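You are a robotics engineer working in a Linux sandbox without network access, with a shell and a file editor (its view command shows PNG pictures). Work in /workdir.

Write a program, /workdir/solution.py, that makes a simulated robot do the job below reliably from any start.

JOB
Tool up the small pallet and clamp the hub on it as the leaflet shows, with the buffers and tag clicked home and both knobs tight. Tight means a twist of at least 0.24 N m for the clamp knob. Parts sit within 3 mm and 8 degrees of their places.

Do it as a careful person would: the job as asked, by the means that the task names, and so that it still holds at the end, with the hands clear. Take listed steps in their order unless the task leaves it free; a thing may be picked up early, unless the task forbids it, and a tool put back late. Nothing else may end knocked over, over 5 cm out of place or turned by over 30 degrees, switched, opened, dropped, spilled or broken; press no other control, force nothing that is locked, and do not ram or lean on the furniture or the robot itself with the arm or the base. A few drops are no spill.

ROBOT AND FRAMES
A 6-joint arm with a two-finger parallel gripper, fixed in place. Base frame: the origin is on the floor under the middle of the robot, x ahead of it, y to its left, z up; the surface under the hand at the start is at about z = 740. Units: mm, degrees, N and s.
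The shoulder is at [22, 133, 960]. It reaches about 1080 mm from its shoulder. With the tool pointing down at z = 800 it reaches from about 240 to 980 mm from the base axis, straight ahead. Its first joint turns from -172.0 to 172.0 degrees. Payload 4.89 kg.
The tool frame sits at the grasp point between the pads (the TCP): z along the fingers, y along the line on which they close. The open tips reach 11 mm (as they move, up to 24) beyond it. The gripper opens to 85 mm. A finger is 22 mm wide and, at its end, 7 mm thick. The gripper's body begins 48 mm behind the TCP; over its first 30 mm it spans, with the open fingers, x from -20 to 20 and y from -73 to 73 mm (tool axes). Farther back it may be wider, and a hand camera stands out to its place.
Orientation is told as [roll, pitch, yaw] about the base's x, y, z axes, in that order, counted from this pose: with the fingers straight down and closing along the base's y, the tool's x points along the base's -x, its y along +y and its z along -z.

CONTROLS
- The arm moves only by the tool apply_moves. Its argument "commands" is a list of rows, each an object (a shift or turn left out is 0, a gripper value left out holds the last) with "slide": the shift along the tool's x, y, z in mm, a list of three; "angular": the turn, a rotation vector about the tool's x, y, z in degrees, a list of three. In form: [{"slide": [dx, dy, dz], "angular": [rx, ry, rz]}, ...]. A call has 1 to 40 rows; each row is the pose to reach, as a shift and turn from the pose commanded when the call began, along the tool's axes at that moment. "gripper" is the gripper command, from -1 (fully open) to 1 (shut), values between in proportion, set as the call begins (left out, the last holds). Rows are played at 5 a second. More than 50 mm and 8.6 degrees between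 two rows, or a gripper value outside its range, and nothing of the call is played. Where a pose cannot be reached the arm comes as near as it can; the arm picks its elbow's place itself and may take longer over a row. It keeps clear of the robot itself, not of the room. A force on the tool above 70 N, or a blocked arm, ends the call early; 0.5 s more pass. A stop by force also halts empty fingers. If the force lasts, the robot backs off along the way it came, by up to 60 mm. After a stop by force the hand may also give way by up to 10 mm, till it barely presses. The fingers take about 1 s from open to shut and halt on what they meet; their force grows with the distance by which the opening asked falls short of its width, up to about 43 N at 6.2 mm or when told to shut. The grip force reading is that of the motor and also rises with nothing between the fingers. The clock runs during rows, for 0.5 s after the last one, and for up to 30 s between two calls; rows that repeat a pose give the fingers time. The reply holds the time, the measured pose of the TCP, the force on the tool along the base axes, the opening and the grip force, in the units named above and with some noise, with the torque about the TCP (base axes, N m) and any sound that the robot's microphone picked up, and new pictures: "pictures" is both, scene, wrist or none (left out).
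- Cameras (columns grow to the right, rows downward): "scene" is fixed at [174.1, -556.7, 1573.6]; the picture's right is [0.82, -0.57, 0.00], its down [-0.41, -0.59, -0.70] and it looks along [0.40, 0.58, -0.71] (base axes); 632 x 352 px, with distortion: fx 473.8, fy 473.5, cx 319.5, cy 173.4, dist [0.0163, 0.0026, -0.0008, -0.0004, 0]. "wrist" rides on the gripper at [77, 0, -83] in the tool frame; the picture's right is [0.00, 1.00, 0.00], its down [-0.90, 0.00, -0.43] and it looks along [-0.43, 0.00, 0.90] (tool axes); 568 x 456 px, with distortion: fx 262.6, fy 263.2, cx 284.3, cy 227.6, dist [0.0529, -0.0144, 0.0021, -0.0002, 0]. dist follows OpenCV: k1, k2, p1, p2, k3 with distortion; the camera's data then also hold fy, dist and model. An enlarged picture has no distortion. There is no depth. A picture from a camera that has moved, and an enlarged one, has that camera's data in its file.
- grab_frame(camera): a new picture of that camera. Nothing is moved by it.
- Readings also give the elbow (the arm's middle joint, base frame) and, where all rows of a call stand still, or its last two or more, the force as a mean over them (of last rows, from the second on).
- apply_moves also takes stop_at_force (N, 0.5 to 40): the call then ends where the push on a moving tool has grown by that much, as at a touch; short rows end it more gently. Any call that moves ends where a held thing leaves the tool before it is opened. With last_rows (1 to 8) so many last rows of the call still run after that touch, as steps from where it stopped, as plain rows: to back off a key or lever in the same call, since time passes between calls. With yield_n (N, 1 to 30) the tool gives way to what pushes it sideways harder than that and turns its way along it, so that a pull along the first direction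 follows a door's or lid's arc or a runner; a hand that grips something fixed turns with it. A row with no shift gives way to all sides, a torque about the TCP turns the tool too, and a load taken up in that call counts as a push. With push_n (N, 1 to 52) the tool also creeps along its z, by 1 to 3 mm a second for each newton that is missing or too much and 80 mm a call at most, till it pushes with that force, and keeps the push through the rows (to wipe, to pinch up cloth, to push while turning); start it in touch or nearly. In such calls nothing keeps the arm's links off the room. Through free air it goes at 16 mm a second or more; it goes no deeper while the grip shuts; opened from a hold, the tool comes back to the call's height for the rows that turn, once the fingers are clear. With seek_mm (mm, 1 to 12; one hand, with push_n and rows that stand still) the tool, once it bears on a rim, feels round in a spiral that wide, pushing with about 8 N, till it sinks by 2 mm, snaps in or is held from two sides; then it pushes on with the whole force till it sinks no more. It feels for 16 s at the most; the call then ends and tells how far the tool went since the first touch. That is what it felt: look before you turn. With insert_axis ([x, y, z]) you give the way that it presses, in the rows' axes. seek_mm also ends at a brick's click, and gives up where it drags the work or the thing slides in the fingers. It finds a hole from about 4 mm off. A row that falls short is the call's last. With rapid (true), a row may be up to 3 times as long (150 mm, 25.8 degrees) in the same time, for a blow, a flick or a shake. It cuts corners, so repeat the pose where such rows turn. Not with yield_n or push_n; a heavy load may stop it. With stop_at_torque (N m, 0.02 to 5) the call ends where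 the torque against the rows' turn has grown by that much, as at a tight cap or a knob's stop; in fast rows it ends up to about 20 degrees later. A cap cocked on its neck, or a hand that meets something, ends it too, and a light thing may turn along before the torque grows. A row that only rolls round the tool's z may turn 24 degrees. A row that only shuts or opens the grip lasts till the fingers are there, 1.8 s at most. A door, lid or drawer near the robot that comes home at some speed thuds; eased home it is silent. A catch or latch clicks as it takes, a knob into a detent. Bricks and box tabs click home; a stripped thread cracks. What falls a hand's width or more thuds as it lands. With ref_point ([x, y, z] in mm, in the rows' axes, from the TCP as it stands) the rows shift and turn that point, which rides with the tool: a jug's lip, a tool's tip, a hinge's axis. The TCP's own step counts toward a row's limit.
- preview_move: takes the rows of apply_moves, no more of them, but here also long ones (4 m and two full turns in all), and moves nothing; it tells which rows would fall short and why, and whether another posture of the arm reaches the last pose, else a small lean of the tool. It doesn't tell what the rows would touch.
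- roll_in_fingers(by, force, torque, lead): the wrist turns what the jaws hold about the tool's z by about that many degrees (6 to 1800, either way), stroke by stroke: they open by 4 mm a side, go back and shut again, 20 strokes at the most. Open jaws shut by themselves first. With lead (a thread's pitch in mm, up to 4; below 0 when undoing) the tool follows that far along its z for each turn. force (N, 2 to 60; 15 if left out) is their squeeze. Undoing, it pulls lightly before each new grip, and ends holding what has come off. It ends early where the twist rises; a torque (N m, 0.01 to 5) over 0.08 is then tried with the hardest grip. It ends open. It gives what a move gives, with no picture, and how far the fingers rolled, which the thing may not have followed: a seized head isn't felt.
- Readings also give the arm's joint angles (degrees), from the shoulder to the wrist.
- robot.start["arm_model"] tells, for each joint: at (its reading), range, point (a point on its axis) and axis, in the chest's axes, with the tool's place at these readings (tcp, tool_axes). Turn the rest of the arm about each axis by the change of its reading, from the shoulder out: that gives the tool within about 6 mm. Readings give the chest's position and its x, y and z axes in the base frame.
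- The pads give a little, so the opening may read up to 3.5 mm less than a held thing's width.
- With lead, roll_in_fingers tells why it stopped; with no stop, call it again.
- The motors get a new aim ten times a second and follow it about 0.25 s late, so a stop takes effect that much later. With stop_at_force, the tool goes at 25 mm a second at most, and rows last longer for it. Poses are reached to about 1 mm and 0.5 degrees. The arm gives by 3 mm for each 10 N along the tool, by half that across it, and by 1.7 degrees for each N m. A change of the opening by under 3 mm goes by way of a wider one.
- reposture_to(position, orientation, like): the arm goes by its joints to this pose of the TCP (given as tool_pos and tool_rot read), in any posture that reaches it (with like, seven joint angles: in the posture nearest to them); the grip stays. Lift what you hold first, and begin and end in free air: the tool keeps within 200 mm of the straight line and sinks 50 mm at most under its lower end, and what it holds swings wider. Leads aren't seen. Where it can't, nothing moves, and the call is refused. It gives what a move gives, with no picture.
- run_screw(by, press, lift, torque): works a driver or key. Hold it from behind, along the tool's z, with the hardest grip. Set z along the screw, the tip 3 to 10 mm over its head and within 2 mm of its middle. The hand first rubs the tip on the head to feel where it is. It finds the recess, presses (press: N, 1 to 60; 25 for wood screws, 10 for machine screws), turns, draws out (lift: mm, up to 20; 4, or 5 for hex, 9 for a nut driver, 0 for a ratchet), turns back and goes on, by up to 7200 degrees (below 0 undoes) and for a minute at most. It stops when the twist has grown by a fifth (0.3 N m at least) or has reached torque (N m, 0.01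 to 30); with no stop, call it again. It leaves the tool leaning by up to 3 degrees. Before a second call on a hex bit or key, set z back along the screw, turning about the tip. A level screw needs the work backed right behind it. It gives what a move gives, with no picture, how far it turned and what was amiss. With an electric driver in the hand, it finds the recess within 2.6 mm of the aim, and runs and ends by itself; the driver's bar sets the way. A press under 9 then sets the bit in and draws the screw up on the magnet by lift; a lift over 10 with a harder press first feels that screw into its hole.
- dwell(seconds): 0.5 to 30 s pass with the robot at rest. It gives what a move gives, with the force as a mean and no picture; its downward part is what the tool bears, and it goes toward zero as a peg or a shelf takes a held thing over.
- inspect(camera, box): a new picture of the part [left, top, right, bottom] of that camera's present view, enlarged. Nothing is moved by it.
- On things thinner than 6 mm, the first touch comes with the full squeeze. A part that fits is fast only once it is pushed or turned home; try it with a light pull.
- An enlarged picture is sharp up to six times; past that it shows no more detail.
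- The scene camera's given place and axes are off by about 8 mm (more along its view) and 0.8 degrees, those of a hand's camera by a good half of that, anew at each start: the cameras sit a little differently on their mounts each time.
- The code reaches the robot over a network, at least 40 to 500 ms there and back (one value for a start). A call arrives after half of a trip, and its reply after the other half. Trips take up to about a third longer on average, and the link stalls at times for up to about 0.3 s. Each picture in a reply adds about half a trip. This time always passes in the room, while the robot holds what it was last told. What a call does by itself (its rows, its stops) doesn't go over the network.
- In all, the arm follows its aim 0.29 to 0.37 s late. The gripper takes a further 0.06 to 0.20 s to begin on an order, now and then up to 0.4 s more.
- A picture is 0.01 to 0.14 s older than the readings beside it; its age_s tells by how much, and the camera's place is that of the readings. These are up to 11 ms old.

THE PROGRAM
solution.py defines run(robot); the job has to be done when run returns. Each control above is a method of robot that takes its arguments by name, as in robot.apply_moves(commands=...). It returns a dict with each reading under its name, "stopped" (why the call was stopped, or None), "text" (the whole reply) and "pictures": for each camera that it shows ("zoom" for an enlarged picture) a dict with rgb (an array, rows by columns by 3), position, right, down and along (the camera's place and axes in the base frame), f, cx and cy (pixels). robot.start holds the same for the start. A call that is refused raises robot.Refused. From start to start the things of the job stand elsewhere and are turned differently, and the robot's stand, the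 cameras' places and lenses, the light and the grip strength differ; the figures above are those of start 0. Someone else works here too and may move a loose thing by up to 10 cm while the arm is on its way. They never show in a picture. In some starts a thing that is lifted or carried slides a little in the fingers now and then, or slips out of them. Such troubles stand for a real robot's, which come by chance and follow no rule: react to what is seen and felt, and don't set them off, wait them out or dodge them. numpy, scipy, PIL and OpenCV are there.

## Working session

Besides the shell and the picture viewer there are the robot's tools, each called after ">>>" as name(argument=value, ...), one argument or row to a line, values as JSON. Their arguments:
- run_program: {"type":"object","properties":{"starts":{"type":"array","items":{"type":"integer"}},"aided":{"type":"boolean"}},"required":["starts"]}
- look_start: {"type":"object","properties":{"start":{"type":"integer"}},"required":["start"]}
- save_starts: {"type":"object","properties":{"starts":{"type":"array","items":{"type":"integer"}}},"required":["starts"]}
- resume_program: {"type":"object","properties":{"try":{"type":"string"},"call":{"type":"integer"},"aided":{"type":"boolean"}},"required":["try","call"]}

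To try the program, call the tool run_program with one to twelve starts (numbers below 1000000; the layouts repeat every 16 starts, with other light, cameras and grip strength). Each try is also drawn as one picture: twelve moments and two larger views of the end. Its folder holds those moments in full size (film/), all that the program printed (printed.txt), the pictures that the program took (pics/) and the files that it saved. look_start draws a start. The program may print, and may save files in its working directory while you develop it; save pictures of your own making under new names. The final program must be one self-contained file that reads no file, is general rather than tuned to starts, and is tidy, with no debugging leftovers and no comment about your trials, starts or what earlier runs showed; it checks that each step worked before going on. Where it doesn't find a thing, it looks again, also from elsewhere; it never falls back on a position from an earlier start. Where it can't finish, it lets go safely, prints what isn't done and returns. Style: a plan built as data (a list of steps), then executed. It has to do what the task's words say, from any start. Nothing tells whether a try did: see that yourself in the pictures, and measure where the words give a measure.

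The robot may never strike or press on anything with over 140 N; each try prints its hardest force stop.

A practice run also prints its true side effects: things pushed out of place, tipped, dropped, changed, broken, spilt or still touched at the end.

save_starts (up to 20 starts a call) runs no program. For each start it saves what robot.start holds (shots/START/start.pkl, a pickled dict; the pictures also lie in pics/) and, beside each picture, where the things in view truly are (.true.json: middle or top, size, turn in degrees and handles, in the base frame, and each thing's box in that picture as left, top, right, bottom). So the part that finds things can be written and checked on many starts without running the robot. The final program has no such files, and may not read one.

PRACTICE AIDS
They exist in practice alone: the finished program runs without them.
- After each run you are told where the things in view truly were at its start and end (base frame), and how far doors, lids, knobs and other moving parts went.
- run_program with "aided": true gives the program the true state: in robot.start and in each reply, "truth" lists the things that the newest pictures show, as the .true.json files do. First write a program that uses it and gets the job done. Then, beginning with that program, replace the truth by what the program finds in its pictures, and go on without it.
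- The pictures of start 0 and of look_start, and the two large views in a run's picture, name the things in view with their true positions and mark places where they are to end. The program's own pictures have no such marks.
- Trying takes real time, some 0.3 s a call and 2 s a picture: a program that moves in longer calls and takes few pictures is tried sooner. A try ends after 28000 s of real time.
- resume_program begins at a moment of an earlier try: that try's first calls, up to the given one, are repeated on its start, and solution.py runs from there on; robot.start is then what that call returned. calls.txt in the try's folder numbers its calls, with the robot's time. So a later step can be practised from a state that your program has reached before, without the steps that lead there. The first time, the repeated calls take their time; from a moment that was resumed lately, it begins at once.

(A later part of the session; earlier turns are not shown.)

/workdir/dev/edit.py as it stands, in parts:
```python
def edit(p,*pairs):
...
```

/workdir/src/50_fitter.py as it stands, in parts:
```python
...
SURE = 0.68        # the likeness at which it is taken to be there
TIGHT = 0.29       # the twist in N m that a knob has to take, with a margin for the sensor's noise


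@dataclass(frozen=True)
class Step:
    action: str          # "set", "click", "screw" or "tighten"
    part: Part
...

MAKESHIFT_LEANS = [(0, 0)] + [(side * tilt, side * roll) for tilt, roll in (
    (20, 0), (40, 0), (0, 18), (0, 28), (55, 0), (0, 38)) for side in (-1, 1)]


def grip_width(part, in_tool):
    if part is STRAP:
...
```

```bash
cd /workdir && cat src/40_bench.py
```

```text
# ---------------------------------------------------------------- the bench

def hand_balls(opening):
    """Balls (x, y, z, radius) in the tool frame that cover the gripper and its camera."""
    half, tip = opening / 2, finger_reach(opening)
    balls = [(0, y, -68, 21) for y in (-50, -25, 0, 25, 50)]
    balls += [(0, 0, -100, 42), (0, 0, -130, 42), (83, 0, -96, 31), (55, 0, -115, 24)]
    for side in (-1, 1):
        balls += [(x, side * (half + 3.5), tip - back, 3.5)
                  for x in (-8, -4, 0, 4, 8) for back in (3.5, 8, 14, 20, 27, 34)]
        for x in (-4, 4):
            balls += [(x, side * (half + 9), tip - back, 5) for back in (13, 20, 27, 34)]
            balls += [(x, side * (half + 13), tip - 47, 12)]
            balls += [(x, side * y, z, 15)
                      for y, z in np.linspace((half + 22, tip - 56), (55, -64), 3)]
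    return np.array(balls, float)


@dataclass(eq=False)
class Sighting:
    part: Part
    frame: np.ndarray
    score: float

    @property
    def middle(self):
        return carry(self.frame, self.part.shape.middle)


class Bench:
    """What is known of the table: where things are, and how to move among them."""

    def __init__(self, robot, parts):
        self.arm = Arm(robot)
        self.wanted = list(parts)
        self.lens = robot.start["pictures"]["wrist"]
        self.mount, self.tint = np.zeros(7), np.ones(3)
        self.camera_in_tool = inverse(self.arm.tool) @ View(self.lens, self.mount, self.tint).given
        scene = robot.start["pictures"]["scene"]
        self.centre = (scene["position"]
                       + scene["along"] * (TABLE_Z - scene["position"][2]) / scene["along"][2])
        self.table, self.scans = TABLE_Z, 0
        self.pallet = self.leaflet = None
        self.assembly = list(BARE_PALLET)
        self.clutter = self.boards = self.occupied = np.zeros((0, 3))
        self.loose, self.dismissed = [], []
        self.held = None  # a Sighting in the tool frame

    def on_table(self, point):
        return np.r_[point[:2], self.table]

    def picture(self, box_):
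        reply = self.arm.robot.inspect(camera="wrist", box=[int(round(edge)) for edge in box_])
        view = View(reply["pictures"]["zoom"], self.mount, self.tint)
        view.tool = view.given @ inverse(self.camera_in_tool)
        view.screens = finger_model(view.tool, self.arm.opening)
        return view

    def look(self, point, radius):
        """An enlarged picture of what lies within radius of the point."""
        height, width = self.lens["rgb"].shape[:2]
        camera = self.arm.tool @ self.camera_in_tool @ pose(self.mount[:3], turn(*self.mount[3:6]))
        local = carry(inverse(camera), point)
        middle = [self.lens["cx"], self.lens["cy"]] + self.lens["f"] * local[:2] / local[2]
        half = np.clip(self.lens["f"] * radius / local[2], height / 12, height / 2.1)
        half = np.array([half * width / height, half])
        middle = np.clip(middle, half, [width, height] - half)
        return self.picture([*(middle - half), *(middle + half)])

    def look_wide(self):
        """Two overlapping pictures that cover the camera's view beyond the fingertips."""
        height, width = self.lens["rgb"].shape[:2]
        return [self.picture([left * width, 0.09 * height, (left + 0.53) * width, 0.62 * height])
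                for left in (0, 0.47)]

    def fixtures(self):
        placed = [(self.assembly, self.pallet), (LEAFLET, self.leaflet)]
        return [(shape, frame @ place) for model, frame in placed if frame is not None
                for shape, place in model]

    def obstacles(self, without=None):
        points = [self.clutter, [(0, 0, 0)]]
        points += [carry(other.frame, other.part.shape.skin)
                   for other in self.loose if other is not without]
        if self.pallet is not None:
            points += [carry(self.pallet @ place, shape.skin) for shape, place in self.assembly]
        if self.leaflet is not None:
            points.append(carry(self.leaflet, LEAFLET_FACE))
        return cKDTree(np.vstack(points), balanced_tree=False, compact_nodes=False)

    def clearance(self, tool, balls, obstacles, enough=20.0):
        """The gap that the arm and these balls on the tool leave; -inf out of reach."""
        posture = self.arm.posture(tool)
        if posture is None:
            return -np.inf
        balls = np.vstack([np.c_[carry(tool, balls[:, :3]), balls[:, 3]], posture[1]])
        bulky = balls[:, 3] > 6
        gaps = [enough, np.min(balls[bulky, 2] - balls[bulky, 3]) - self.table]
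        for group in (balls[bulky], balls[~bulky]):
            centres, radii = group[:, :3], group[:, 3]
            distances = obstacles.query(centres, distance_upper_bound=enough + radii.max())[0]
            gaps.append(np.min(distances - radii))
        return min(gaps)

    def moving_balls(self):
        balls = hand_balls(self.arm.opening)
        if self.held:
            points = carry(self.held.frame, self.held.part.shape.skin)
            points = points[::max(1, len(points) // 150)]
            balls = np.vstack([balls, np.c_[points, np.ones(len(points))]])
        return balls

    def waypoint(self, tool, z, radius):
        """The pose raised to z and drawn in to radius, or as far as the arm's reach demands."""
        at = tool[:3, 3]
        for drawn in np.arange(min(radius, self.arm.radius(at)), 300, -10):
            result = pose(self.arm.around(drawn, self.arm.bearing(at), max(z, at[2])), tool[:3, :3])
            if self.arm.posture(result):
                return result
        return tool

    def way_out(self, tool, balls, obstacles):
        """The end of the clearest straight way from this pose into the open."""
        def merit(way):
            gaps = [self.clearance(shifted(tool, share * way), balls, obstacles, 80.0)
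                    for share in np.linspace(0.1, 1, 10)]
            return 10 * min(*gaps, 15) + gaps[-1]

        return shifted(tool, max((140 * spoke + rise * UP for spoke in compass(12)
                                  for rise in (10, 50, 120)), key=merit))

    def routes(self, goal, balls, obstacles):
        """Lists of stops that lead to the goal: straight, ever higher, and by a way out first."""
        start = self.arm.aim
        for leave, enter in ((False, False), (True, False), (False, True), (True, True)):
            first = self.way_out(start, balls, obstacles) if leave else start
            last = self.way_out(goal, balls, obstacles) if enter else goal
            for height, radius in product((0, 110, 150, 200, 270, 340), (np.inf, 800, 650)):
                z = max(height + self.table, min(first[2, 3], last[2, 3]))
                up = [self.waypoint(first, z, np.inf), self.waypoint(first, z, radius)]
                down = [self.waypoint(last, z, radius), self.waypoint(last, z, np.inf)]
                yield [start, first, *up, *down, last, goal]

    def travel(self, goal):
        """Goes to the goal by the first route that is well clear, or else by the clearest."""
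        arm, balls, obstacles = self.arm, self.moving_balls(), self.obstacles()
        ends = [(self.clearance(end, balls, obstacles), end[:2, 3]) for end in (arm.aim, goal)]
        if ends[1][0] < 0:
            raise Setback("the place is out of reach")

        def shortfall(tool):
            wanted = min(15.0, *(max(gap, -10) - 1.5 + 0.2 * length(tool[:2, 3] - at)
                                 for gap, at in ends))
            return (wanted - self.clearance(tool, balls, obstacles)) / max(wanted, 3)

        least, chosen = 0.8, None
        for stops in self.routes(goal, balls, obstacles):
            path = [tool for a, b in zip(stops, stops[1:]) if not np.allclose(a, b)
                    for tool in arm.sweep(a, b)] or [goal]
            if all(shortfall(tool) < least for tool in path):
                least, chosen = max(map(shortfall, path)), path
            if least <= 0:
                break
        if chosen is None:
            raise Setback("no clear route was found")
        arm.go(chosen)

    def visit(self, choices):
        """Goes to the first of these poses that is in reach and well clear; tells if one was."""
        balls, obstacles = self.moving_balls(), self.obstacles()
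        goal = next((tool for tool in choices if self.clearance(tool, balls, obstacles) > 15), None)
        if goal is not None:
            self.travel(goal)
        return goal is not None

    def viewpoints(self, point, offsets, rotations=()):
        """Tool poses that have the point at one of these places in the tool frame."""
        bearing = self.arm.bearing(point)
        spares = [tool_rotation(bearing + spin, tilt) for spin, tilt in
                  ((0, 0), (60, 0), (-60, 0), (150, 0), (-160, 0), (0, 15), (0, 30), (0, 42))]
        return [pose(point - rotation @ offset, rotation)
                for group in (rotations, spares) for offset in offsets for rotation in group]

    def scan(self):
        """Pictures of the whole table from three arcs round the base, from new places each time."""
        arm, views = self.arm, []
        spread, inward = [(1.0, 0), (0.75, 60), (1.2, 25)][self.scans % 3]
        self.scans += 1
        arm.grip(85)
        middle = arm.bearing(self.centre)
        for radius, tilt, turns in ((440, 0, (-42, 0, 42)), (640, 0, (48, 16, -16, -48)),
                                    (830, 11, (-50, -30, -10, 10, 30, 50))):
            for bearing in middle + spread * np.array(turns):
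                if self.visit([pose(arm.around(radius - inward, bearing, TABLE_Z + 315),
                                    tool_rotation(bearing, tilt))]):
                    views += self.look_wide()
        return views

    def scan_near(self, point):
        """Pictures of the surroundings of the point, from several sides."""
        views = []
        if not self.held:
            self.arm.grip(85)
        for ahead, aside in ((-70, -80), (-70, 80), (50, 0)):
            if self.visit(self.viewpoints(point, [(ahead, aside, 290), (ahead, aside, 230)])):
                views += self.look_wide()
        if not views:
            raise Setback("the place cannot be seen")
        return views

    def calibrate_camera(self):
        views, deck = [], carry(self.pallet, DECK * UP)
        for spin, tilt, offset in ((0, 0, (40, 90, 170)), (0, 0, (40, -90, 170)),
                                   (-100, 15, (20, 0, 190)), (0, -15, (30, 0, 150)),
                                   (80, 0, (20, 0, 230)), (150, 0, (10, 0, 170))):
            rotation = tool_rotation(self.arm.bearing(deck) + spin, tilt)
            tool = pose(deck - rotation @ offset, rotation)
            if self.visit([tool, shifted(tool, 70 * UP)]):
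                views.append(self.look(deck, 140))
        if len(views) < 4:
            raise Setback("the pallet cannot be seen from enough sides")
        mount, pallet, misfit = calibrate(views, self.pallet)
        if misfit > 0.6:
            raise Setback("the camera could not be calibrated on the pallet")
        self.mount, self.table = mount, pallet[2, 3]
        self.pallet = orient_pallet([view.remount(mount) for view in views], self.assembly,
                                    pose(pallet[:3, 3], turn(z=heading(pallet[:3, 0]))))[1]

    def centre_camera(self):
        """Refines the calibration, so that the held part shows midway between the fingers.

        The camera is swung about a point at the distance from which it was calibrated.
        """
        pivot = pose(180 * UP)
        _, aside, depth = carry(inverse(pivot) @ self.held.frame, self.held.part.waist * UP)
        angle = np.degrees(np.clip(0.7 * aside, -0.6, 0.6) / depth)
        swing = pivot @ pose(rot=turn(x=angle)) @ inverse(pivot)
        mount = (inverse(self.camera_in_tool) @ swing @ self.camera_in_tool
                 @ pose(self.mount[:3], turn(*self.mount[3:6])))
        self.mount = np.r_[mount[:3, 3], rotvec(mount), self.mount[6]]
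        self.held.frame[1, 3] -= np.radians(angle) * depth

    def map_clutter(self, views):
        """Marks what is large and not of the table's colour as an obstacle."""
        def patches(masks, height, width):
            points = grid(self.on_table(self.centre) + height * UP, 750, 3.0)
            found = np.uint8(blend(views, masks, points)[0] > 0.6)
            brush = cv2.getStructuringElement(cv2.MORPH_ELLIPSE, (width // 3,) * 2)
            _, labels, stats, _ = cv2.connectedComponentsWithStats(
                cv2.morphologyEx(found, cv2.MORPH_OPEN, brush))
            points = points[(labels > 0) & (stats[labels, cv2.CC_STAT_AREA] * 9 > 2600)]
            return points[self.off_pallet(points) > 0.5 * height]

        wood = [view.colour("wood") for view in views]
        black = [np.float32(view.shade() < 0.5) for view in views]
        self.boards, tops = patches(wood, 18, 15), patches(black, 50, 15)
        dark = tops[blend(views, map(np.maximum, wood, black), tops - 40 * UP)[0] > 0.6]
        flat = patches([view.colour("blue") for view in views], 4, 45)
        self.clutter = np.vstack([flat, self.boards, self.boards - 7 * UP, self.boards - 14 * UP]
                                 + [dark - drop * UP for drop in range(0, 50, 10)])

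    def is_bare(self, points):
        """Which points lie within the stretch of table on which things have been seen."""
        hull = ConvexHull(self.occupied[:, :2]).equations
        return (points[:, :2] @ hull[:, :2].T + hull[:, 2]).max(1) < 0

    def off_pallet(self, points):
        return beyond_plate(carry(inverse(self.pallet), points))

    def floors(self, point):
        """The heights at which something may rest here: on the table, or on or in a plate."""
        off_hole = min(length(carry(inverse(self.pallet), point)[:2] - hole) for hole, _ in RINGS)
        off_board = np.min(length(self.boards[:, :2] - point[:2]), initial=np.inf)
        heights = [(0, self.off_pallet(point) > -10), (DECK, self.off_pallet(point) < 8),
                   (DECK - 9, off_hole < 12), (18, off_board < 8), (8.5, off_board < 8)]
        return [self.table + height for height, possible in heights if possible]

    def take_stock(self, views, centre, reach, fallen=None):
        """Renews the list of loose parts round about centre; the fallen kind may lie in any way."""
        views = [view.behind(self.fixtures()[1:]) for view in views]
        centre = self.on_table(centre)
        found = [old for old in self.loose if np.abs(old.middle - centre)[:2].max() > reach - 10
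                 or len(nearest_views(views, old.middle, 2)) < 2
                 or not (is_upright(old.frame) or old.part is fallen)]
        for part in dict.fromkeys(self.wanted):
            rests = part.rests if part is fallen else [pose()]
            for score, frame in detect(views, part, centre, reach, rests, self.floors):
                new = Sighting(part, frame, score)
                doubts = sum(old.part is part and length(old.middle - new.middle) < 25
                             for old in self.dismissed)
                new.score -= 0.12 * doubts
                if new.score > 0.58 and not self.is_fitted(new):
                    found.append(new)
        self.loose = []
        for new in sorted(found, key=lambda sighting: -sighting.score):
            if self.lacks(new.part) and all(
                    length(new.middle - other.middle) > 0.45 * (new.part.width + other.part.width)
                    for other in self.loose):
                self.loose.append(new)

    def is_fitted(self, sighting):
        """Whether the sighting takes up the room of a stud, or of a part that is in its place."""
        own = inverse(self.pallet) @ sighting.frame
        return any(shape.holds(carry(inverse(place) @ own, sighting.part.shape.middle))
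                   or sighting.part.shape.holds(carry(inverse(own) @ place, shape.skin), 2.5).any()
                   for shape, place in self.assembly[1:])

    def lacks(self, part, score=0.0):
        """Whether fewer parts of the kind have been seen, at that score, than are still wanted."""
        return (sum(seen.part is part and seen.score > score for seen in self.loose)
                < self.wanted.count(part))

    def search_round(self, point, part):
        self.take_stock(self.scan_near(self.on_table(point)), point, 240, fallen=part)

    def survey(self, fallen=None):
        """Looks over the whole table, and calibrates the camera if that is still to do."""
        views = self.scan()
        if self.leaflet is None or not self.mount.any():
            pixels = np.vstack([view.rgb[::8, ::8].reshape(-1, 3) for view in views]) + 1.0
            self.tint = np.median(pixels / pixels.mean(1, keepdims=True), 0)
            for view in views:
                view.tint = self.tint
            score, pallet = find_pallet(views, self.assembly, self.on_table(self.centre), 600)
            if score < 0.18:
                raise Setback("the pallet was not found")
            self.pallet, self.centre = pallet, self.on_table(pallet[:3, 3])
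            self.leaflet = find_leaflet(views, self.centre, self.arm.bearing(self.centre))[1]
            self.calibrate_camera()
            for view in views:
                view.remount(self.mount)
            self.leaflet = find_leaflet(views, self.centre, self.arm.bearing(self.centre))[1]
        self.map_clutter([view.behind(self.fixtures()[1:]) for view in views])
        self.loose = []
        self.take_stock(views, self.centre, 750, fallen)
        self.occupied = np.vstack([self.occupied, carry(self.pallet, PLATE.hull)]
                                  + [seen.middle for seen in self.loose if seen.score > 0.8])

    def past_held(self, view):
        """The view, with the part in the hand as a screen."""
        held = self.held
        return view.behind([(held.part.shape, view.tool @ held.frame)]) if held else view

    def track_pallet(self, views):
        """Renews the pallet's pose; if it is not where it was, finds it again and gives way."""
        views = [self.past_held(view) for view in views]
        frame = match(views[-1:], self.assembly, self.pallet, 8, 1.0, 900)[1]
        frame = fit(views, self.assembly, frame, (3, 3, 0.7, 0, 0, 2), (3, 1.5, 0.8, 0.4, 0.4))[1]
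        if min(match([view], self.assembly, frame, 1, 1.0, 900)[0] for view in views) > 0.4:
            self.pallet = frame
            return
        centre = self.on_table(self.pallet[:3, 3])
        views = [self.past_held(view) for view in self.scan_near(centre)]
        score, frame = find_pallet(views, self.assembly, centre, 350)
        if score > 0.35:
            self.pallet = frame
        raise Setback("the pallet was not where it had been")
```

```bash
cd /workdir && python3 - <<'E'
exec(open('dev/edit.py').read())
edit('50',('''MAKESHIFT_LEANS = [(0, 0)] + [(side * tilt, side * roll) for tilt, roll in (
    (20, 0), (40, 0), (0, 18), (0, 28), (55, 0), (0, 38)) for side in (-1, 1)]


''',''),
('''TIGHT = 0.29       # the twist in N m that a knob has to take, with a margin for the sensor's noise
''','''TIGHT = 0.29       # the twist in N m that a knob has to take, with a margin for the sensor's noise

# The tool's tilts and rolls that are tried, in this order, on a part that is hemmed in.
MAKESHIFT_LEANS = [(0, 0)] + [(side * tilt, side * roll) for tilt, roll in (
    (20, 0), (40, 0), (0, 18), (0, 28), (55, 0), (0, 38)) for side in (-1, 1)]
'''))
E
./build.sh final; awk 'length>100' solution.py; grep -n -i "hook\|truth\|open(\|imwrite\|pickle" solution.py; python3 -m pyflakes solution.py 2>&1 | head; sed -n 1,20p src/50_fitter.py; cp solution.py /tmp/final_c.py; cp -r src /tmp/src_c; ls runs | tail -20; cat runs/034_start344014/printed.txt | head -40
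```

```text
python3.13: No module named pyflakes
# ---------------------------------------------------------------- handling

TILTS = (-62, 28)  # how far the tool can tilt close to the table
SPARE = 12.0       # how much wider than a part the fingers open
PITCH = 1.25       # of the studs
LIKELY = 0.5       # the likeness at which a part may be there
SURE = 0.68        # the likeness at which it is taken to be there
TIGHT = 0.29       # the twist in N m that a knob has to take, with a margin for the sensor's noise

# The tool's tilts and rolls that are tried, in this order, on a part that is hemmed in.
MAKESHIFT_LEANS = [(0, 0)] + [(side * tilt, side * roll) for tilt, roll in (
    (20, 0), (40, 0), (0, 18), (0, 28), (55, 0), (0, 38)) for side in (-1, 1)]


@dataclass(frozen=True)
class Step:
    action: str          # "set", "click", "screw" or "tighten"
    part: Part
    at: tuple            # on the pallet
    level: float         # of the part's foot over the pallet's top, when it is home
031_start731203
031_start849132
031_start906638
032_start268404
032_start415217
032_start640000
032_start731203
032_start771510
032_start93682
033_start160807
033_start224009
033_start500005
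033_start712010
033_start880008
034_start344014
034_start456012
034_start608013
034_start96011
034_start992015
036_start608013
Setback: the corner buffer was not where it had been seen.
Setback: the rest pad did not go into its place.
Setback: the rest pad did not go into its place.
The clamp knob at (-64, 0) took a twist of 0.46 N m.
The clamp knob at (64, 0) took a twist of 0.42 N m.
The pallet is tooled up, and the hub is clamped.
```

```bash
cd /workdir && sed -n 350,400p runs/034_start344014/calls.txt | cut -c1-260; cat /tmp/list.py /tmp/sheet.py
```

```text
350 653.2 s apply_moves
351 658.7 s apply_moves
352 660.1 s apply_moves
353 662.3 s apply_moves
354 667.9 s apply_moves
355 668.0 s inspect
356 670.0 s apply_moves
357 673.3 s apply_moves
358 674.5 s apply_moves
359 676.8 s apply_moves
360 678.5 s apply_moves
361 680.6 s apply_moves
362 680.7 s inspect
363 682.6 s apply_moves
364 684.7 s apply_moves
365 684.8 s inspect
366 688.3 s apply_moves
367 689.8 s apply_moves
368 689.9 s inspect
369 691.6 s apply_moves
370 696.5 s apply_moves
371 696.6 s inspect
372 699.1 s apply_moves
373 699.2 s inspect
374 699.5 s inspect
375 701.7 s apply_moves
376 703.5 s apply_moves
377 709.0 s apply_moves
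378 711.3 s apply_moves
379 712.6 s apply_moves
380 714.9 s apply_moves
381 716.6 s apply_moves
382 718.3 s apply_moves
383 718.3 s inspect
384 719.6 s apply_moves
385 724.1 s apply_moves
386 724.2 s inspect
387 726.0 s apply_moves
388 728.1 s apply_moves
389 728.2 s inspect
390 732.1 s apply_moves
391 733.4 s apply_moves
392 733.4 s inspect
393 735.2 s apply_moves
394 738.7 s apply_moves
395 738.8 s inspect
396 741.0 s apply_moves
397 741.1 s inspect
398 741.4 s inspect
399 743.5 s apply_moves
400 747.2 s apply_moves
import glob, json, numpy as np, sys, os
from PIL import Image, ImageDraw
sys.path.insert(0,'.')
from solution import *
cam=pose((77,0,-83),Rotation.from_matrix(np.c_[[0,1,0],[-0.903,0,-0.429],[-0.429,0,0.903]]).as_matrix())
r=sys.argv[1]; a,b=map(int,sys.argv[2:4]); last=None; out=[]
for f in sorted(glob.glob(f'runs/{r}/pics/*zoom.png')):
    n=int(os.path.basename(f)[:3])
    if not a<=n<=b: continue
    j=json.load(open(f[:-4]+'.json')); j['rgb']=np.zeros((456,568,3),np.uint8)
    t=View(j,np.zeros(7),np.ones(3)).given@inverse(cam)
    if last is not None and length((t-last)[:3,3])<1: out[-1]+='+'; continue
    last=t
    out.append(f"{n}:{t[0,3]:.0f},{t[1,3]:.0f},{t[2,3]:.0f}/t{180-lean(t):.0f}")
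print('  '.join(out))
import sys
from PIL import Image, ImageDraw
r=sys.argv[1]; cols=int(sys.argv[2]); W=int(sys.argv[3]); H=W*4//5; ns=list(map(int,sys.argv[4:]))
m=Image.new('RGB',(W*cols,H*((len(ns)+cols-1)//cols)))
for i,n in enumerate(ns):
    im=Image.open(f'runs/{r}/pics/{n:03d}_zoom.png'); im.thumbnail((W,H)); ImageDraw.Draw(im).text((4,4),f'#{n}',fill=(255,0,255)); m.paste(im,(i%cols*W,i//cols*H))
m.save('pics/m.png')
```

```bash
cd /workdir && python3 /tmp/list.py 034_start344014 330 460; ls runs/034_start344014/pics | sed -n 1,3p; ls runs/034_start344014
```

```text
331:664,225,883/t1  334:615,176,825/t0+  344:602,161,866/t0  347:499,289,865/t0  351:444,268,830/t0  354:444,270,777/t0  357:551,59,883/t0  359:579,122,823/t0+  376:552,60,882/t0  378:580,123,823/t0+  396:453,236,803/t0  403:512,247,863/t0  406:451,236,826/t0  409:452,235,778/t0  413:551,59,881/t0  415:579,124,823/t0+  425:589,141,866/t0  428:837,-58,876/t1  431:778,-50,838/t0  435:777,-51,787/t0  438:715,270,883/t1  440:664,216,832/t0+  448:651,205,873/t0  451:807,-332,869/t1  454:753,-305,837/t0  457:751,-306,787/t0
000_scene.json
000_scene.png
000_wrist.json
calls.txt
film
film.png
pics
printed.txt
solution.py
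```

```bash
cd /workdir && python3 /tmp/sheet.py 034_start344014 4 380 347 351 354 357 359 360 378 379 396 409 415 416
```

```text
(no output)
```

View /workdir/pics/m.png

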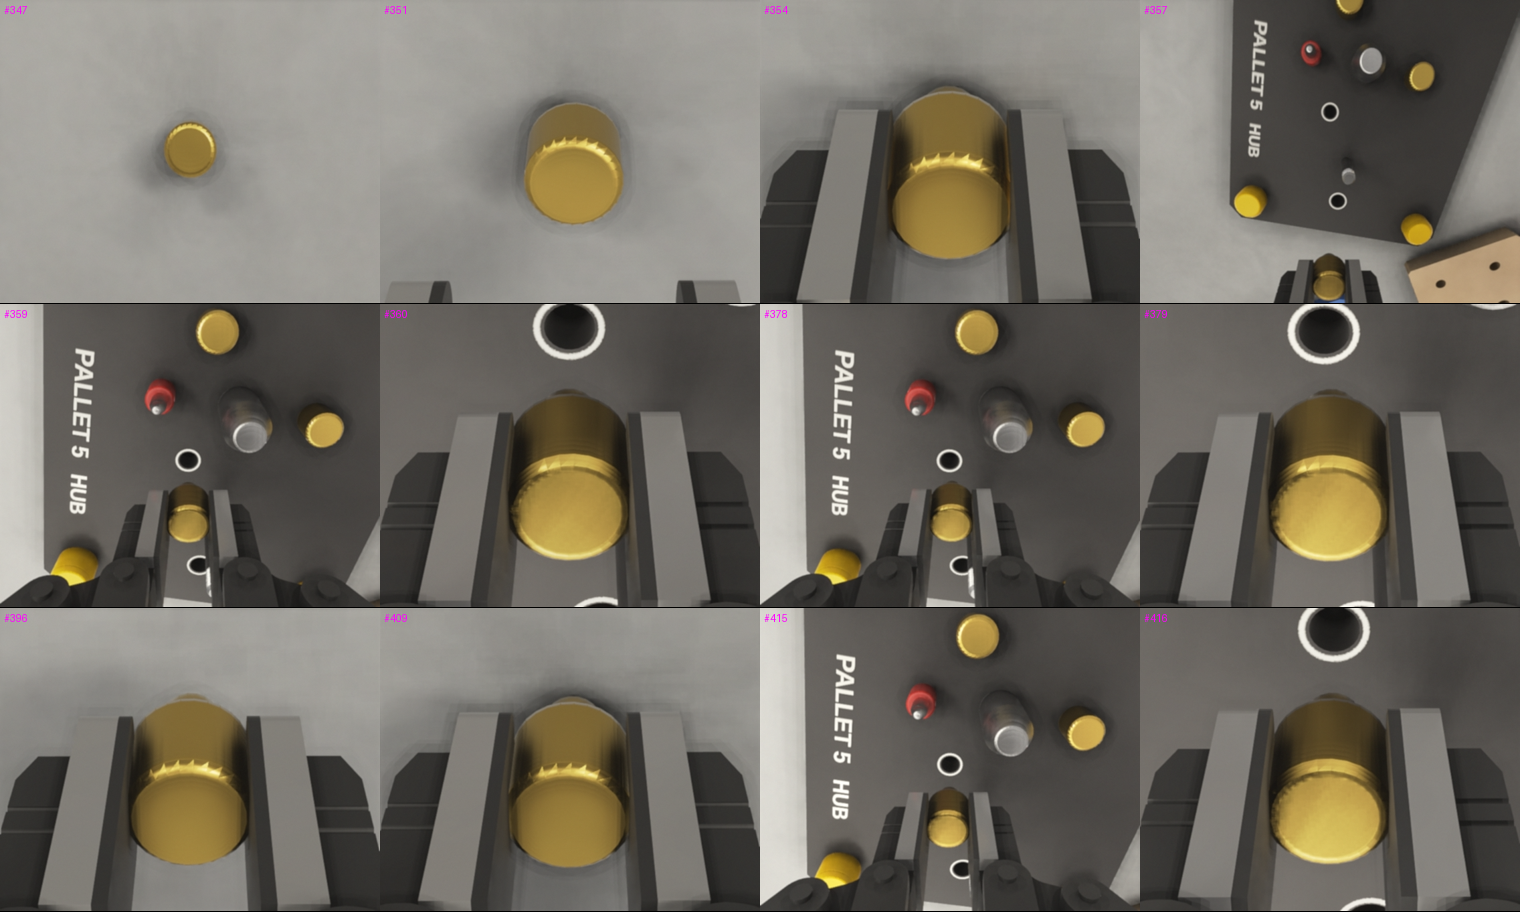

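>>> run_program(
  starts=[560000,560017,560034,560051,560068,560085],
)

```text
start 560000: the program ran to its end; ended at 1296 s after 515 calls; force stops 0; side effects: none; picture: runs/037_start560000/film.png
truly, at the start (base frame, mm): small pallet middle [660.0, 50.0, 773.0], turned -90.0 degrees; rest pad middle [542.0, 339.0, 752.0], turned -15.0 degrees; rest pad middle [726.0, 433.0, 752.0], turned -16.0 degrees; rest pad middle [651.0, 212.0, 752.0], turned 65.0 degrees; centre pin middle [462.0, 347.0, 763.0], turned 121.0 degrees; index pin middle [619.0, 480.0, 758.0], turned 41.0 degrees; heel post middle [740.0, -328.0, 762.0], turned 27.0 degrees; strap clamp middle [477.0, 156.0, 746.0], turned -38.0 degrees; heel post middle [705.0, -133.0, 762.0], turned 60.0 degrees; strap clamp middle [635.0, -116.0, 746.0], turned 7.0 degrees; flanged hub middle [781.0, 346.0, 756.0], turned -86.0 degrees; corner buffer middle [542.0, -95.0, 753.0], turned 65.0 degrees; corner buffer middle [815.0, -316.0, 753.0], turned -98.0 degrees; corner buffer middle [507.0, -179.0, 753.0], turned -40.0 degrees; corner buffer middle [814.0, -247.0, 753.0], turned -20.0 degrees; data tag middle [464.0, -74.0, 750.0], turned -127.0 degrees
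truly, at the end (base frame, mm): small pallet middle [659.0, 54.0, 773.0], turned -91.0 degrees; rest pad middle [640.0, 24.0, 758.0], turned -45.0 degrees; centre pin middle [658.0, 55.0, 769.0], turned 81.0 degrees; index pin middle [624.0, 55.0, 764.0], turned 11.0 degrees; heel post middle [657.0, -42.0, 768.0], turned -3.0 degrees; strap clamp middle [660.0, 126.0, 789.0], turned 90.0 degrees; heel post middle [660.0, 150.0, 768.0], turned 159.0 degrees; strap clamp middle [658.0, -16.0, 789.0], turned -91.0 degrees; flanged hub middle [659.0, 55.0, 787.0], turned -90.0 degrees; corner buffer middle [728.0, 159.0, 760.0], turned 125.0 degrees; corner buffer middle [589.0, -51.0, 760.0], turned 152.0 degrees; corner buffer middle [725.0, -53.0, 760.0], turned -21.0 degrees; corner buffer middle [592.0, 161.0, 760.0], turned 100.0 degrees; data tag middle [593.0, 111.0, 759.0], turned -108.0 degrees; clamp knob middle [660.0, 118.0, 808.0], turned -136.0 degrees; clamp knob middle [658.0, -10.0, 808.0], turned 120.0 degrees
Setback: the data tag was not where it had been seen.
The clamp knob at (-64, 0) took a twist of 0.42 N m.
The clamp knob at (64, 0) took a twist of 0.41 N m.
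The pallet is tooled up, and the hub is clamped.

start 560017: the program ran to its end; ended at 1194 s after 501 calls; force stops 0; side effects: none; picture: runs/037_start560017/film.png
truly, at the start (base frame, mm): small pallet middle [665.0, 150.0, 773.0], turned -87.0 degrees; rest pad middle [526.0, 219.0, 752.0], turned 92.0 degrees; rest pad middle [550.0, 527.0, 752.0], turned 24.0 degrees; rest pad middle [637.0, 307.0, 752.0], turned -121.0 degrees; centre pin middle [826.0, 537.0, 763.0], turned -83.0 degrees; index pin middle [663.0, 570.0, 758.0], turned 149.0 degrees; heel post middle [532.0, 89.0, 762.0], turned -58.0 degrees; strap clamp middle [422.0, 428.0, 746.0], turned -16.0 degrees; heel post middle [792.0, -242.0, 762.0], turned 93.0 degrees; strap clamp middle [465.0, -137.0, 746.0], turned -151.0 degrees; flanged hub middle [766.0, 399.0, 756.0], turned -87.0 degrees; corner buffer middle [633.0, -323.0, 753.0], turned -101.0 degrees; corner buffer middle [505.0, 31.0, 753.0], turned 19.0 degrees; corner buffer middle [565.0, -221.0, 753.0], turned 87.0 degrees; corner buffer middle [812.0, -126.0, 753.0], turned -118.0 degrees; data tag middle [746.0, -31.0, 750.0], turned -22.0 degrees
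truly, at the end (base frame, mm): small pallet middle [664.0, 149.0, 773.0], turned -87.0 degrees; rest pad middle [648.0, 117.0, 758.0], turned 5.0 degrees; centre pin middle [664.0, 149.0, 769.0], turned -111.0 degrees; index pin middle [629.0, 147.0, 764.0], turned 122.0 degrees; heel post middle [659.0, 244.0, 768.0], turned 35.0 degrees; strap clamp middle [660.0, 219.0, 789.0], turned 93.0 degrees; heel post middle [669.0, 53.0, 768.0], turned 47.0 degrees; strap clamp middle [668.0, 78.0, 789.0], turned -88.0 degrees; flanged hub middle [664.0, 148.0, 787.0], turned -87.0 degrees; corner buffer middle [726.0, 258.0, 760.0], turned -48.0 degrees; corner buffer middle [591.0, 251.0, 760.0], turned 89.0 degrees; corner buffer middle [738.0, 47.0, 760.0], turned 97.0 degrees; corner buffer middle [602.0, 39.0, 760.0], turned 173.0 degrees; data tag middle [595.0, 201.0, 759.0], turned 1.0 degrees; clamp knob middle [667.0, 85.0, 808.0], turned -115.0 degrees; clamp knob middle [661.0, 213.0, 808.0], turned 170.0 degrees
Setback: a move ended early (stopped in row 12: the held thing left the tool; the commanded pose is now the measured one).
The clamp knob at (-64, 0) took a twist of 0.36 N m.
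The clamp knob at (64, 0) took a twist of 0.43 N m.
The pallet is tooled up, and the hub is clamped.

start 560034: the program ran to its end; ended at 1243 s after 508 calls; force stops 0; side effects: none; picture: runs/037_start560034/film.png
truly, at the start (base frame, mm): small pallet middle [478.0, 186.0, 773.0], turned 171.0 degrees; rest pad middle [559.0, 358.0, 752.0], turned 102.0 degrees; rest pad middle [480.0, 327.0, 752.0], turned 134.0 degrees; rest pad middle [784.0, 300.0, 752.0], turned 11.0 degrees; centre pin middle [543.0, 614.0, 763.0], turned -44.0 degrees; index pin middle [648.0, 654.0, 758.0], turned -110.0 degrees; heel post middle [766.0, 206.0, 762.0], turned -16.0 degrees; strap clamp middle [503.0, 531.0, 746.0], turned -51.0 degrees; heel post middle [481.0, 16.0, 762.0], turned 174.0 degrees; strap clamp middle [683.0, 246.0, 746.0], turned 14.0 degrees; flanged hub middle [781.0, 536.0, 756.0], turned -91.0 degrees; corner buffer middle [763.0, 158.0, 753.0], turned 84.0 degrees; corner buffer middle [571.0, -52.0, 753.0], turned -81.0 degrees; corner buffer middle [600.0, -196.0, 753.0], turned 50.0 degrees; corner buffer middle [768.0, 60.0, 753.0], turned -3.0 degrees; data tag middle [704.0, 73.0, 750.0], turned -92.0 degrees
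truly, at the end (base frame, mm): small pallet middle [478.0, 185.0, 773.0], turned 171.0 degrees; rest pad middle [472.0, 150.0, 758.0], turned 54.0 degrees; centre pin middle [478.0, 185.0, 769.0], turned -30.0 degrees; index pin middle [484.0, 220.0, 764.0], turned -138.0 degrees; heel post middle [573.0, 170.0, 768.0], turned -25.0 degrees; strap clamp middle [409.0, 196.0, 789.0], turned 171.0 degrees; heel post middle [384.0, 201.0, 768.0], turned -5.0 degrees; strap clamp middle [547.0, 174.0, 789.0], turned -8.0 degrees; flanged hub middle [478.0, 185.0, 787.0], turned -101.0 degrees; corner buffer middle [572.0, 102.0, 760.0], turned 45.0 degrees; corner buffer middle [384.0, 269.0, 760.0], turned 63.0 degrees; corner buffer middle [593.0, 236.0, 760.0], turned 91.0 degrees; corner buffer middle [363.0, 135.0, 760.0], turned -152.0 degrees; data tag middle [544.0, 242.0, 759.0], turned -41.0 degrees; clamp knob middle [541.0, 175.0, 808.0], turned -83.0 degrees; clamp knob middle [415.0, 196.0, 808.0], turned -108.0 degrees
Setback: the rest pad was not where it had been seen.
The clamp knob at (-64, 0) took a twist of 0.36 N m.
The clamp knob at (64, 0) took a twist of 0.45 N m.
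The pallet is tooled up, and the hub is clamped.

start 560051: the program ran to its end; ended at 1311 s after 529 calls; force stops 0; side effects: none; picture: runs/037_start560051/film.png
truly, at the start (base frame, mm): small pallet middle [578.0, 498.0, 773.0], turned -45.0 degrees; rest pad middle [543.0, 717.0, 752.0], turned -59.0 degrees; rest pad middle [370.0, 572.0, 752.0], turned 113.0 degrees; rest pad middle [232.0, 648.0, 752.0], turned -62.0 degrees; centre pin middle [289.0, 857.0, 763.0], turned 150.0 degrees; index pin middle [306.0, 409.0, 758.0], turned -2.0 degrees; heel post middle [756.0, 414.0, 762.0], turned 107.0 degrees; strap clamp middle [427.0, 425.0, 746.0], turned 172.0 degrees; heel post middle [730.0, 174.0, 762.0], turned 138.0 degrees; strap clamp middle [985.0, 310.0, 746.0], turned -39.0 degrees; flanged hub middle [405.0, 851.0, 756.0], turned -44.0 degrees; corner buffer middle [686.0, 558.0, 753.0], turned -92.0 degrees; corner buffer middle [866.0, 152.0, 753.0], turned -50.0 degrees; corner buffer middle [537.0, 186.0, 753.0], turned 48.0 degrees; corner buffer middle [909.0, 413.0, 753.0], turned 51.0 degrees; data tag middle [583.0, 316.0, 750.0], turned 4.0 degrees
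truly, at the end (base frame, mm): small pallet middle [576.0, 497.0, 773.0], turned -45.0 degrees; rest pad middle [541.0, 506.0, 758.0], turned -162.0 degrees; rest pad middle [584.0, 463.0, 758.0], turned -158.0 degrees; centre pin middle [576.0, 498.0, 769.0], turned 119.0 degrees; index pin middle [551.0, 473.0, 764.0], turned -7.0 degrees; heel post middle [508.0, 566.0, 768.0], turned -149.0 degrees; strap clamp middle [625.0, 447.0, 789.0], turned -44.0 degrees; heel post middle [643.0, 429.0, 768.0], turned 103.0 degrees; strap clamp middle [526.0, 548.0, 789.0], turned 135.0 degrees; flanged hub middle [576.0, 498.0, 787.0], turned -46.0 degrees; corner buffer middle [602.0, 374.0, 760.0], turned -178.0 degrees; corner buffer middle [549.0, 621.0, 760.0], turned 4.0 degrees; corner buffer middle [453.0, 525.0, 760.0], turned -178.0 degrees; corner buffer middle [699.0, 470.0, 760.0], turned 15.0 degrees; data tag middle [490.0, 491.0, 759.0], turned 29.0 degrees; clamp knob middle [621.0, 452.0, 808.0], turned -112.0 degrees
Setback: a move ended early (stopped in row 7: the held thing left the tool; the commanded pose is now the measured one).
The clamp knob at (-64, 0) took a twist of 0.44 N m.
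The clamp knob at (64, 0) took a twist of 0.43 N m.
The pallet is tooled up, and the hub is clamped.

start 560068: the program ran to its end; ended at 1374 s after 576 calls; force stops 0; side effects: none; picture: runs/037_start560068/film.png
truly, at the start (base frame, mm): small pallet middle [559.0, 252.0, 773.0], turned -80.0 degrees; rest pad middle [547.0, 636.0, 752.0], turned 120.0 degrees; rest pad middle [638.0, 438.0, 752.0], turned -11.0 degrees; rest pad middle [534.0, 581.0, 752.0], turned -170.0 degrees; centre pin middle [686.0, 670.0, 763.0], turned -42.0 degrees; index pin middle [707.0, 280.0, 758.0], turned -110.0 degrees; heel post middle [708.0, 224.0, 762.0], turned 36.0 degrees; strap clamp middle [533.0, 471.0, 746.0], turned -15.0 degrees; heel post middle [811.0, -77.0, 762.0], turned 12.0 degrees; strap clamp middle [524.0, -104.0, 746.0], turned 12.0 degrees; flanged hub middle [764.0, 585.0, 756.0], turned -89.0 degrees; corner buffer middle [809.0, -27.0, 753.0], turned -6.0 degrees; corner buffer middle [774.0, 74.0, 753.0], turned -35.0 degrees; corner buffer middle [710.0, 143.0, 753.0], turned 101.0 degrees; corner buffer middle [462.0, 68.0, 753.0], turned -98.0 degrees; data tag middle [608.0, -192.0, 750.0], turned -151.0 degrees
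truly, at the end (base frame, mm): small pallet middle [559.0, 253.0, 773.0], turned -80.0 degrees; rest pad middle [546.0, 219.0, 758.0], turned -161.0 degrees; centre pin middle [559.0, 253.0, 769.0], turned -70.0 degrees; index pin middle [525.0, 246.0, 764.0], turned -110.0 degrees; heel post middle [576.0, 158.0, 768.0], turned -44.0 degrees; strap clamp middle [548.0, 323.0, 789.0], turned 100.0 degrees; heel post middle [543.0, 347.0, 768.0], turned 124.0 degrees; strap clamp middle [571.0, 183.0, 789.0], turned -80.0 degrees; flanged hub middle [560.0, 253.0, 787.0], turned -80.0 degrees; corner buffer middle [474.0, 345.0, 760.0], turned 104.0 degrees; corner buffer middle [608.0, 369.0, 760.0], turned -5.0 degrees; corner buffer middle [644.0, 160.0, 760.0], turned -30.0 degrees; corner buffer middle [510.0, 136.0, 760.0], turned -168.0 degrees; data tag middle [484.0, 296.0, 759.0], turned -92.0 degrees; clamp knob middle [570.0, 189.0, 808.0], turned 12.0 degrees; clamp knob middle [548.0, 316.0, 808.0], turned -55.0 degrees
Setback: the fingers did not close on the corner buffer.
Setback: the corner buffer was not where it had been seen.
Setback: a move ended early (stopped in row 8: the held thing left the tool; the commanded pose is now the measured one).
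Setback: a move ended early (stopped in row 8: the held thing left the tool; the commanded pose is now the measured one).
The clamp knob at (-64, 0) took a twist of 0.44 N m.
The clamp knob at (64, 0) took a twist of 0.41 N m.
The pallet is tooled up, and the hub is clamped.

start 560085: the program ran to its end; ended at 1421 s after 564 calls; force stops 0; side effects: none; picture: runs/037_start560085/film.png
truly, at the start (base frame, mm): small pallet middle [710.0, 300.0, 773.0], turned -90.0 degrees; rest pad middle [479.0, 332.0, 752.0], turned 178.0 degrees; rest pad middle [554.0, 280.0, 752.0], turned -71.0 degrees; rest pad middle [651.0, 476.0, 752.0], turned -130.0 degrees; centre pin middle [803.0, 487.0, 763.0], turned 77.0 degrees; index pin middle [489.0, 297.0, 758.0], turned -21.0 degrees; heel post middle [506.0, 80.0, 762.0], turned -146.0 degrees; strap clamp middle [448.0, 532.0, 746.0], turned -72.0 degrees; heel post middle [930.0, 63.0, 762.0], turned -61.0 degrees; strap clamp middle [500.0, 167.0, 746.0], turned -41.0 degrees; flanged hub middle [835.0, 706.0, 756.0], turned -83.0 degrees; corner buffer middle [720.0, -161.0, 753.0], turned -152.0 degrees; corner buffer middle [559.0, 347.0, 753.0], turned 4.0 degrees; corner buffer middle [516.0, -31.0, 753.0], turned -177.0 degrees; corner buffer middle [833.0, 244.0, 753.0], turned -60.0 degrees; data tag middle [765.0, 131.0, 750.0], turned -142.0 degrees
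truly, at the end (base frame, mm): small pallet middle [709.0, 300.0, 773.0], turned -90.0 degrees; rest pad middle [690.0, 269.0, 758.0], turned -172.0 degrees; centre pin middle [709.0, 300.0, 769.0], turned 66.0 degrees; index pin middle [674.0, 300.0, 764.0], turned -90.0 degrees; heel post middle [708.0, 204.0, 768.0], turned 144.0 degrees; strap clamp middle [709.0, 230.0, 789.0], turned -91.0 degrees; heel post middle [709.0, 397.0, 768.0], turned 62.0 degrees; strap clamp middle [709.0, 372.0, 789.0], turned 92.0 degrees; flanged hub middle [710.0, 300.0, 787.0], turned -1.0 degrees; corner buffer middle [777.0, 406.0, 760.0], turned -92.0 degrees; corner buffer middle [777.0, 194.0, 760.0], turned -26.0 degrees; corner buffer middle [641.0, 194.0, 760.0], turned 104.0 degrees; corner buffer middle [641.0, 406.0, 760.0], turned 19.0 degrees; data tag middle [643.0, 356.0, 759.0], turned 17.0 degrees; clamp knob middle [709.0, 236.0, 808.0], turned 93.0 degrees; clamp knob middle [709.0, 364.0, 808.0], turned 154.0 degrees
The clamp knob at (-64, 0) took a twist of 0.34 N m.
The clamp knob at (64, 0) took a twist of 0.36 N m.
The pallet is tooled up, and the hub is clamped.
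```

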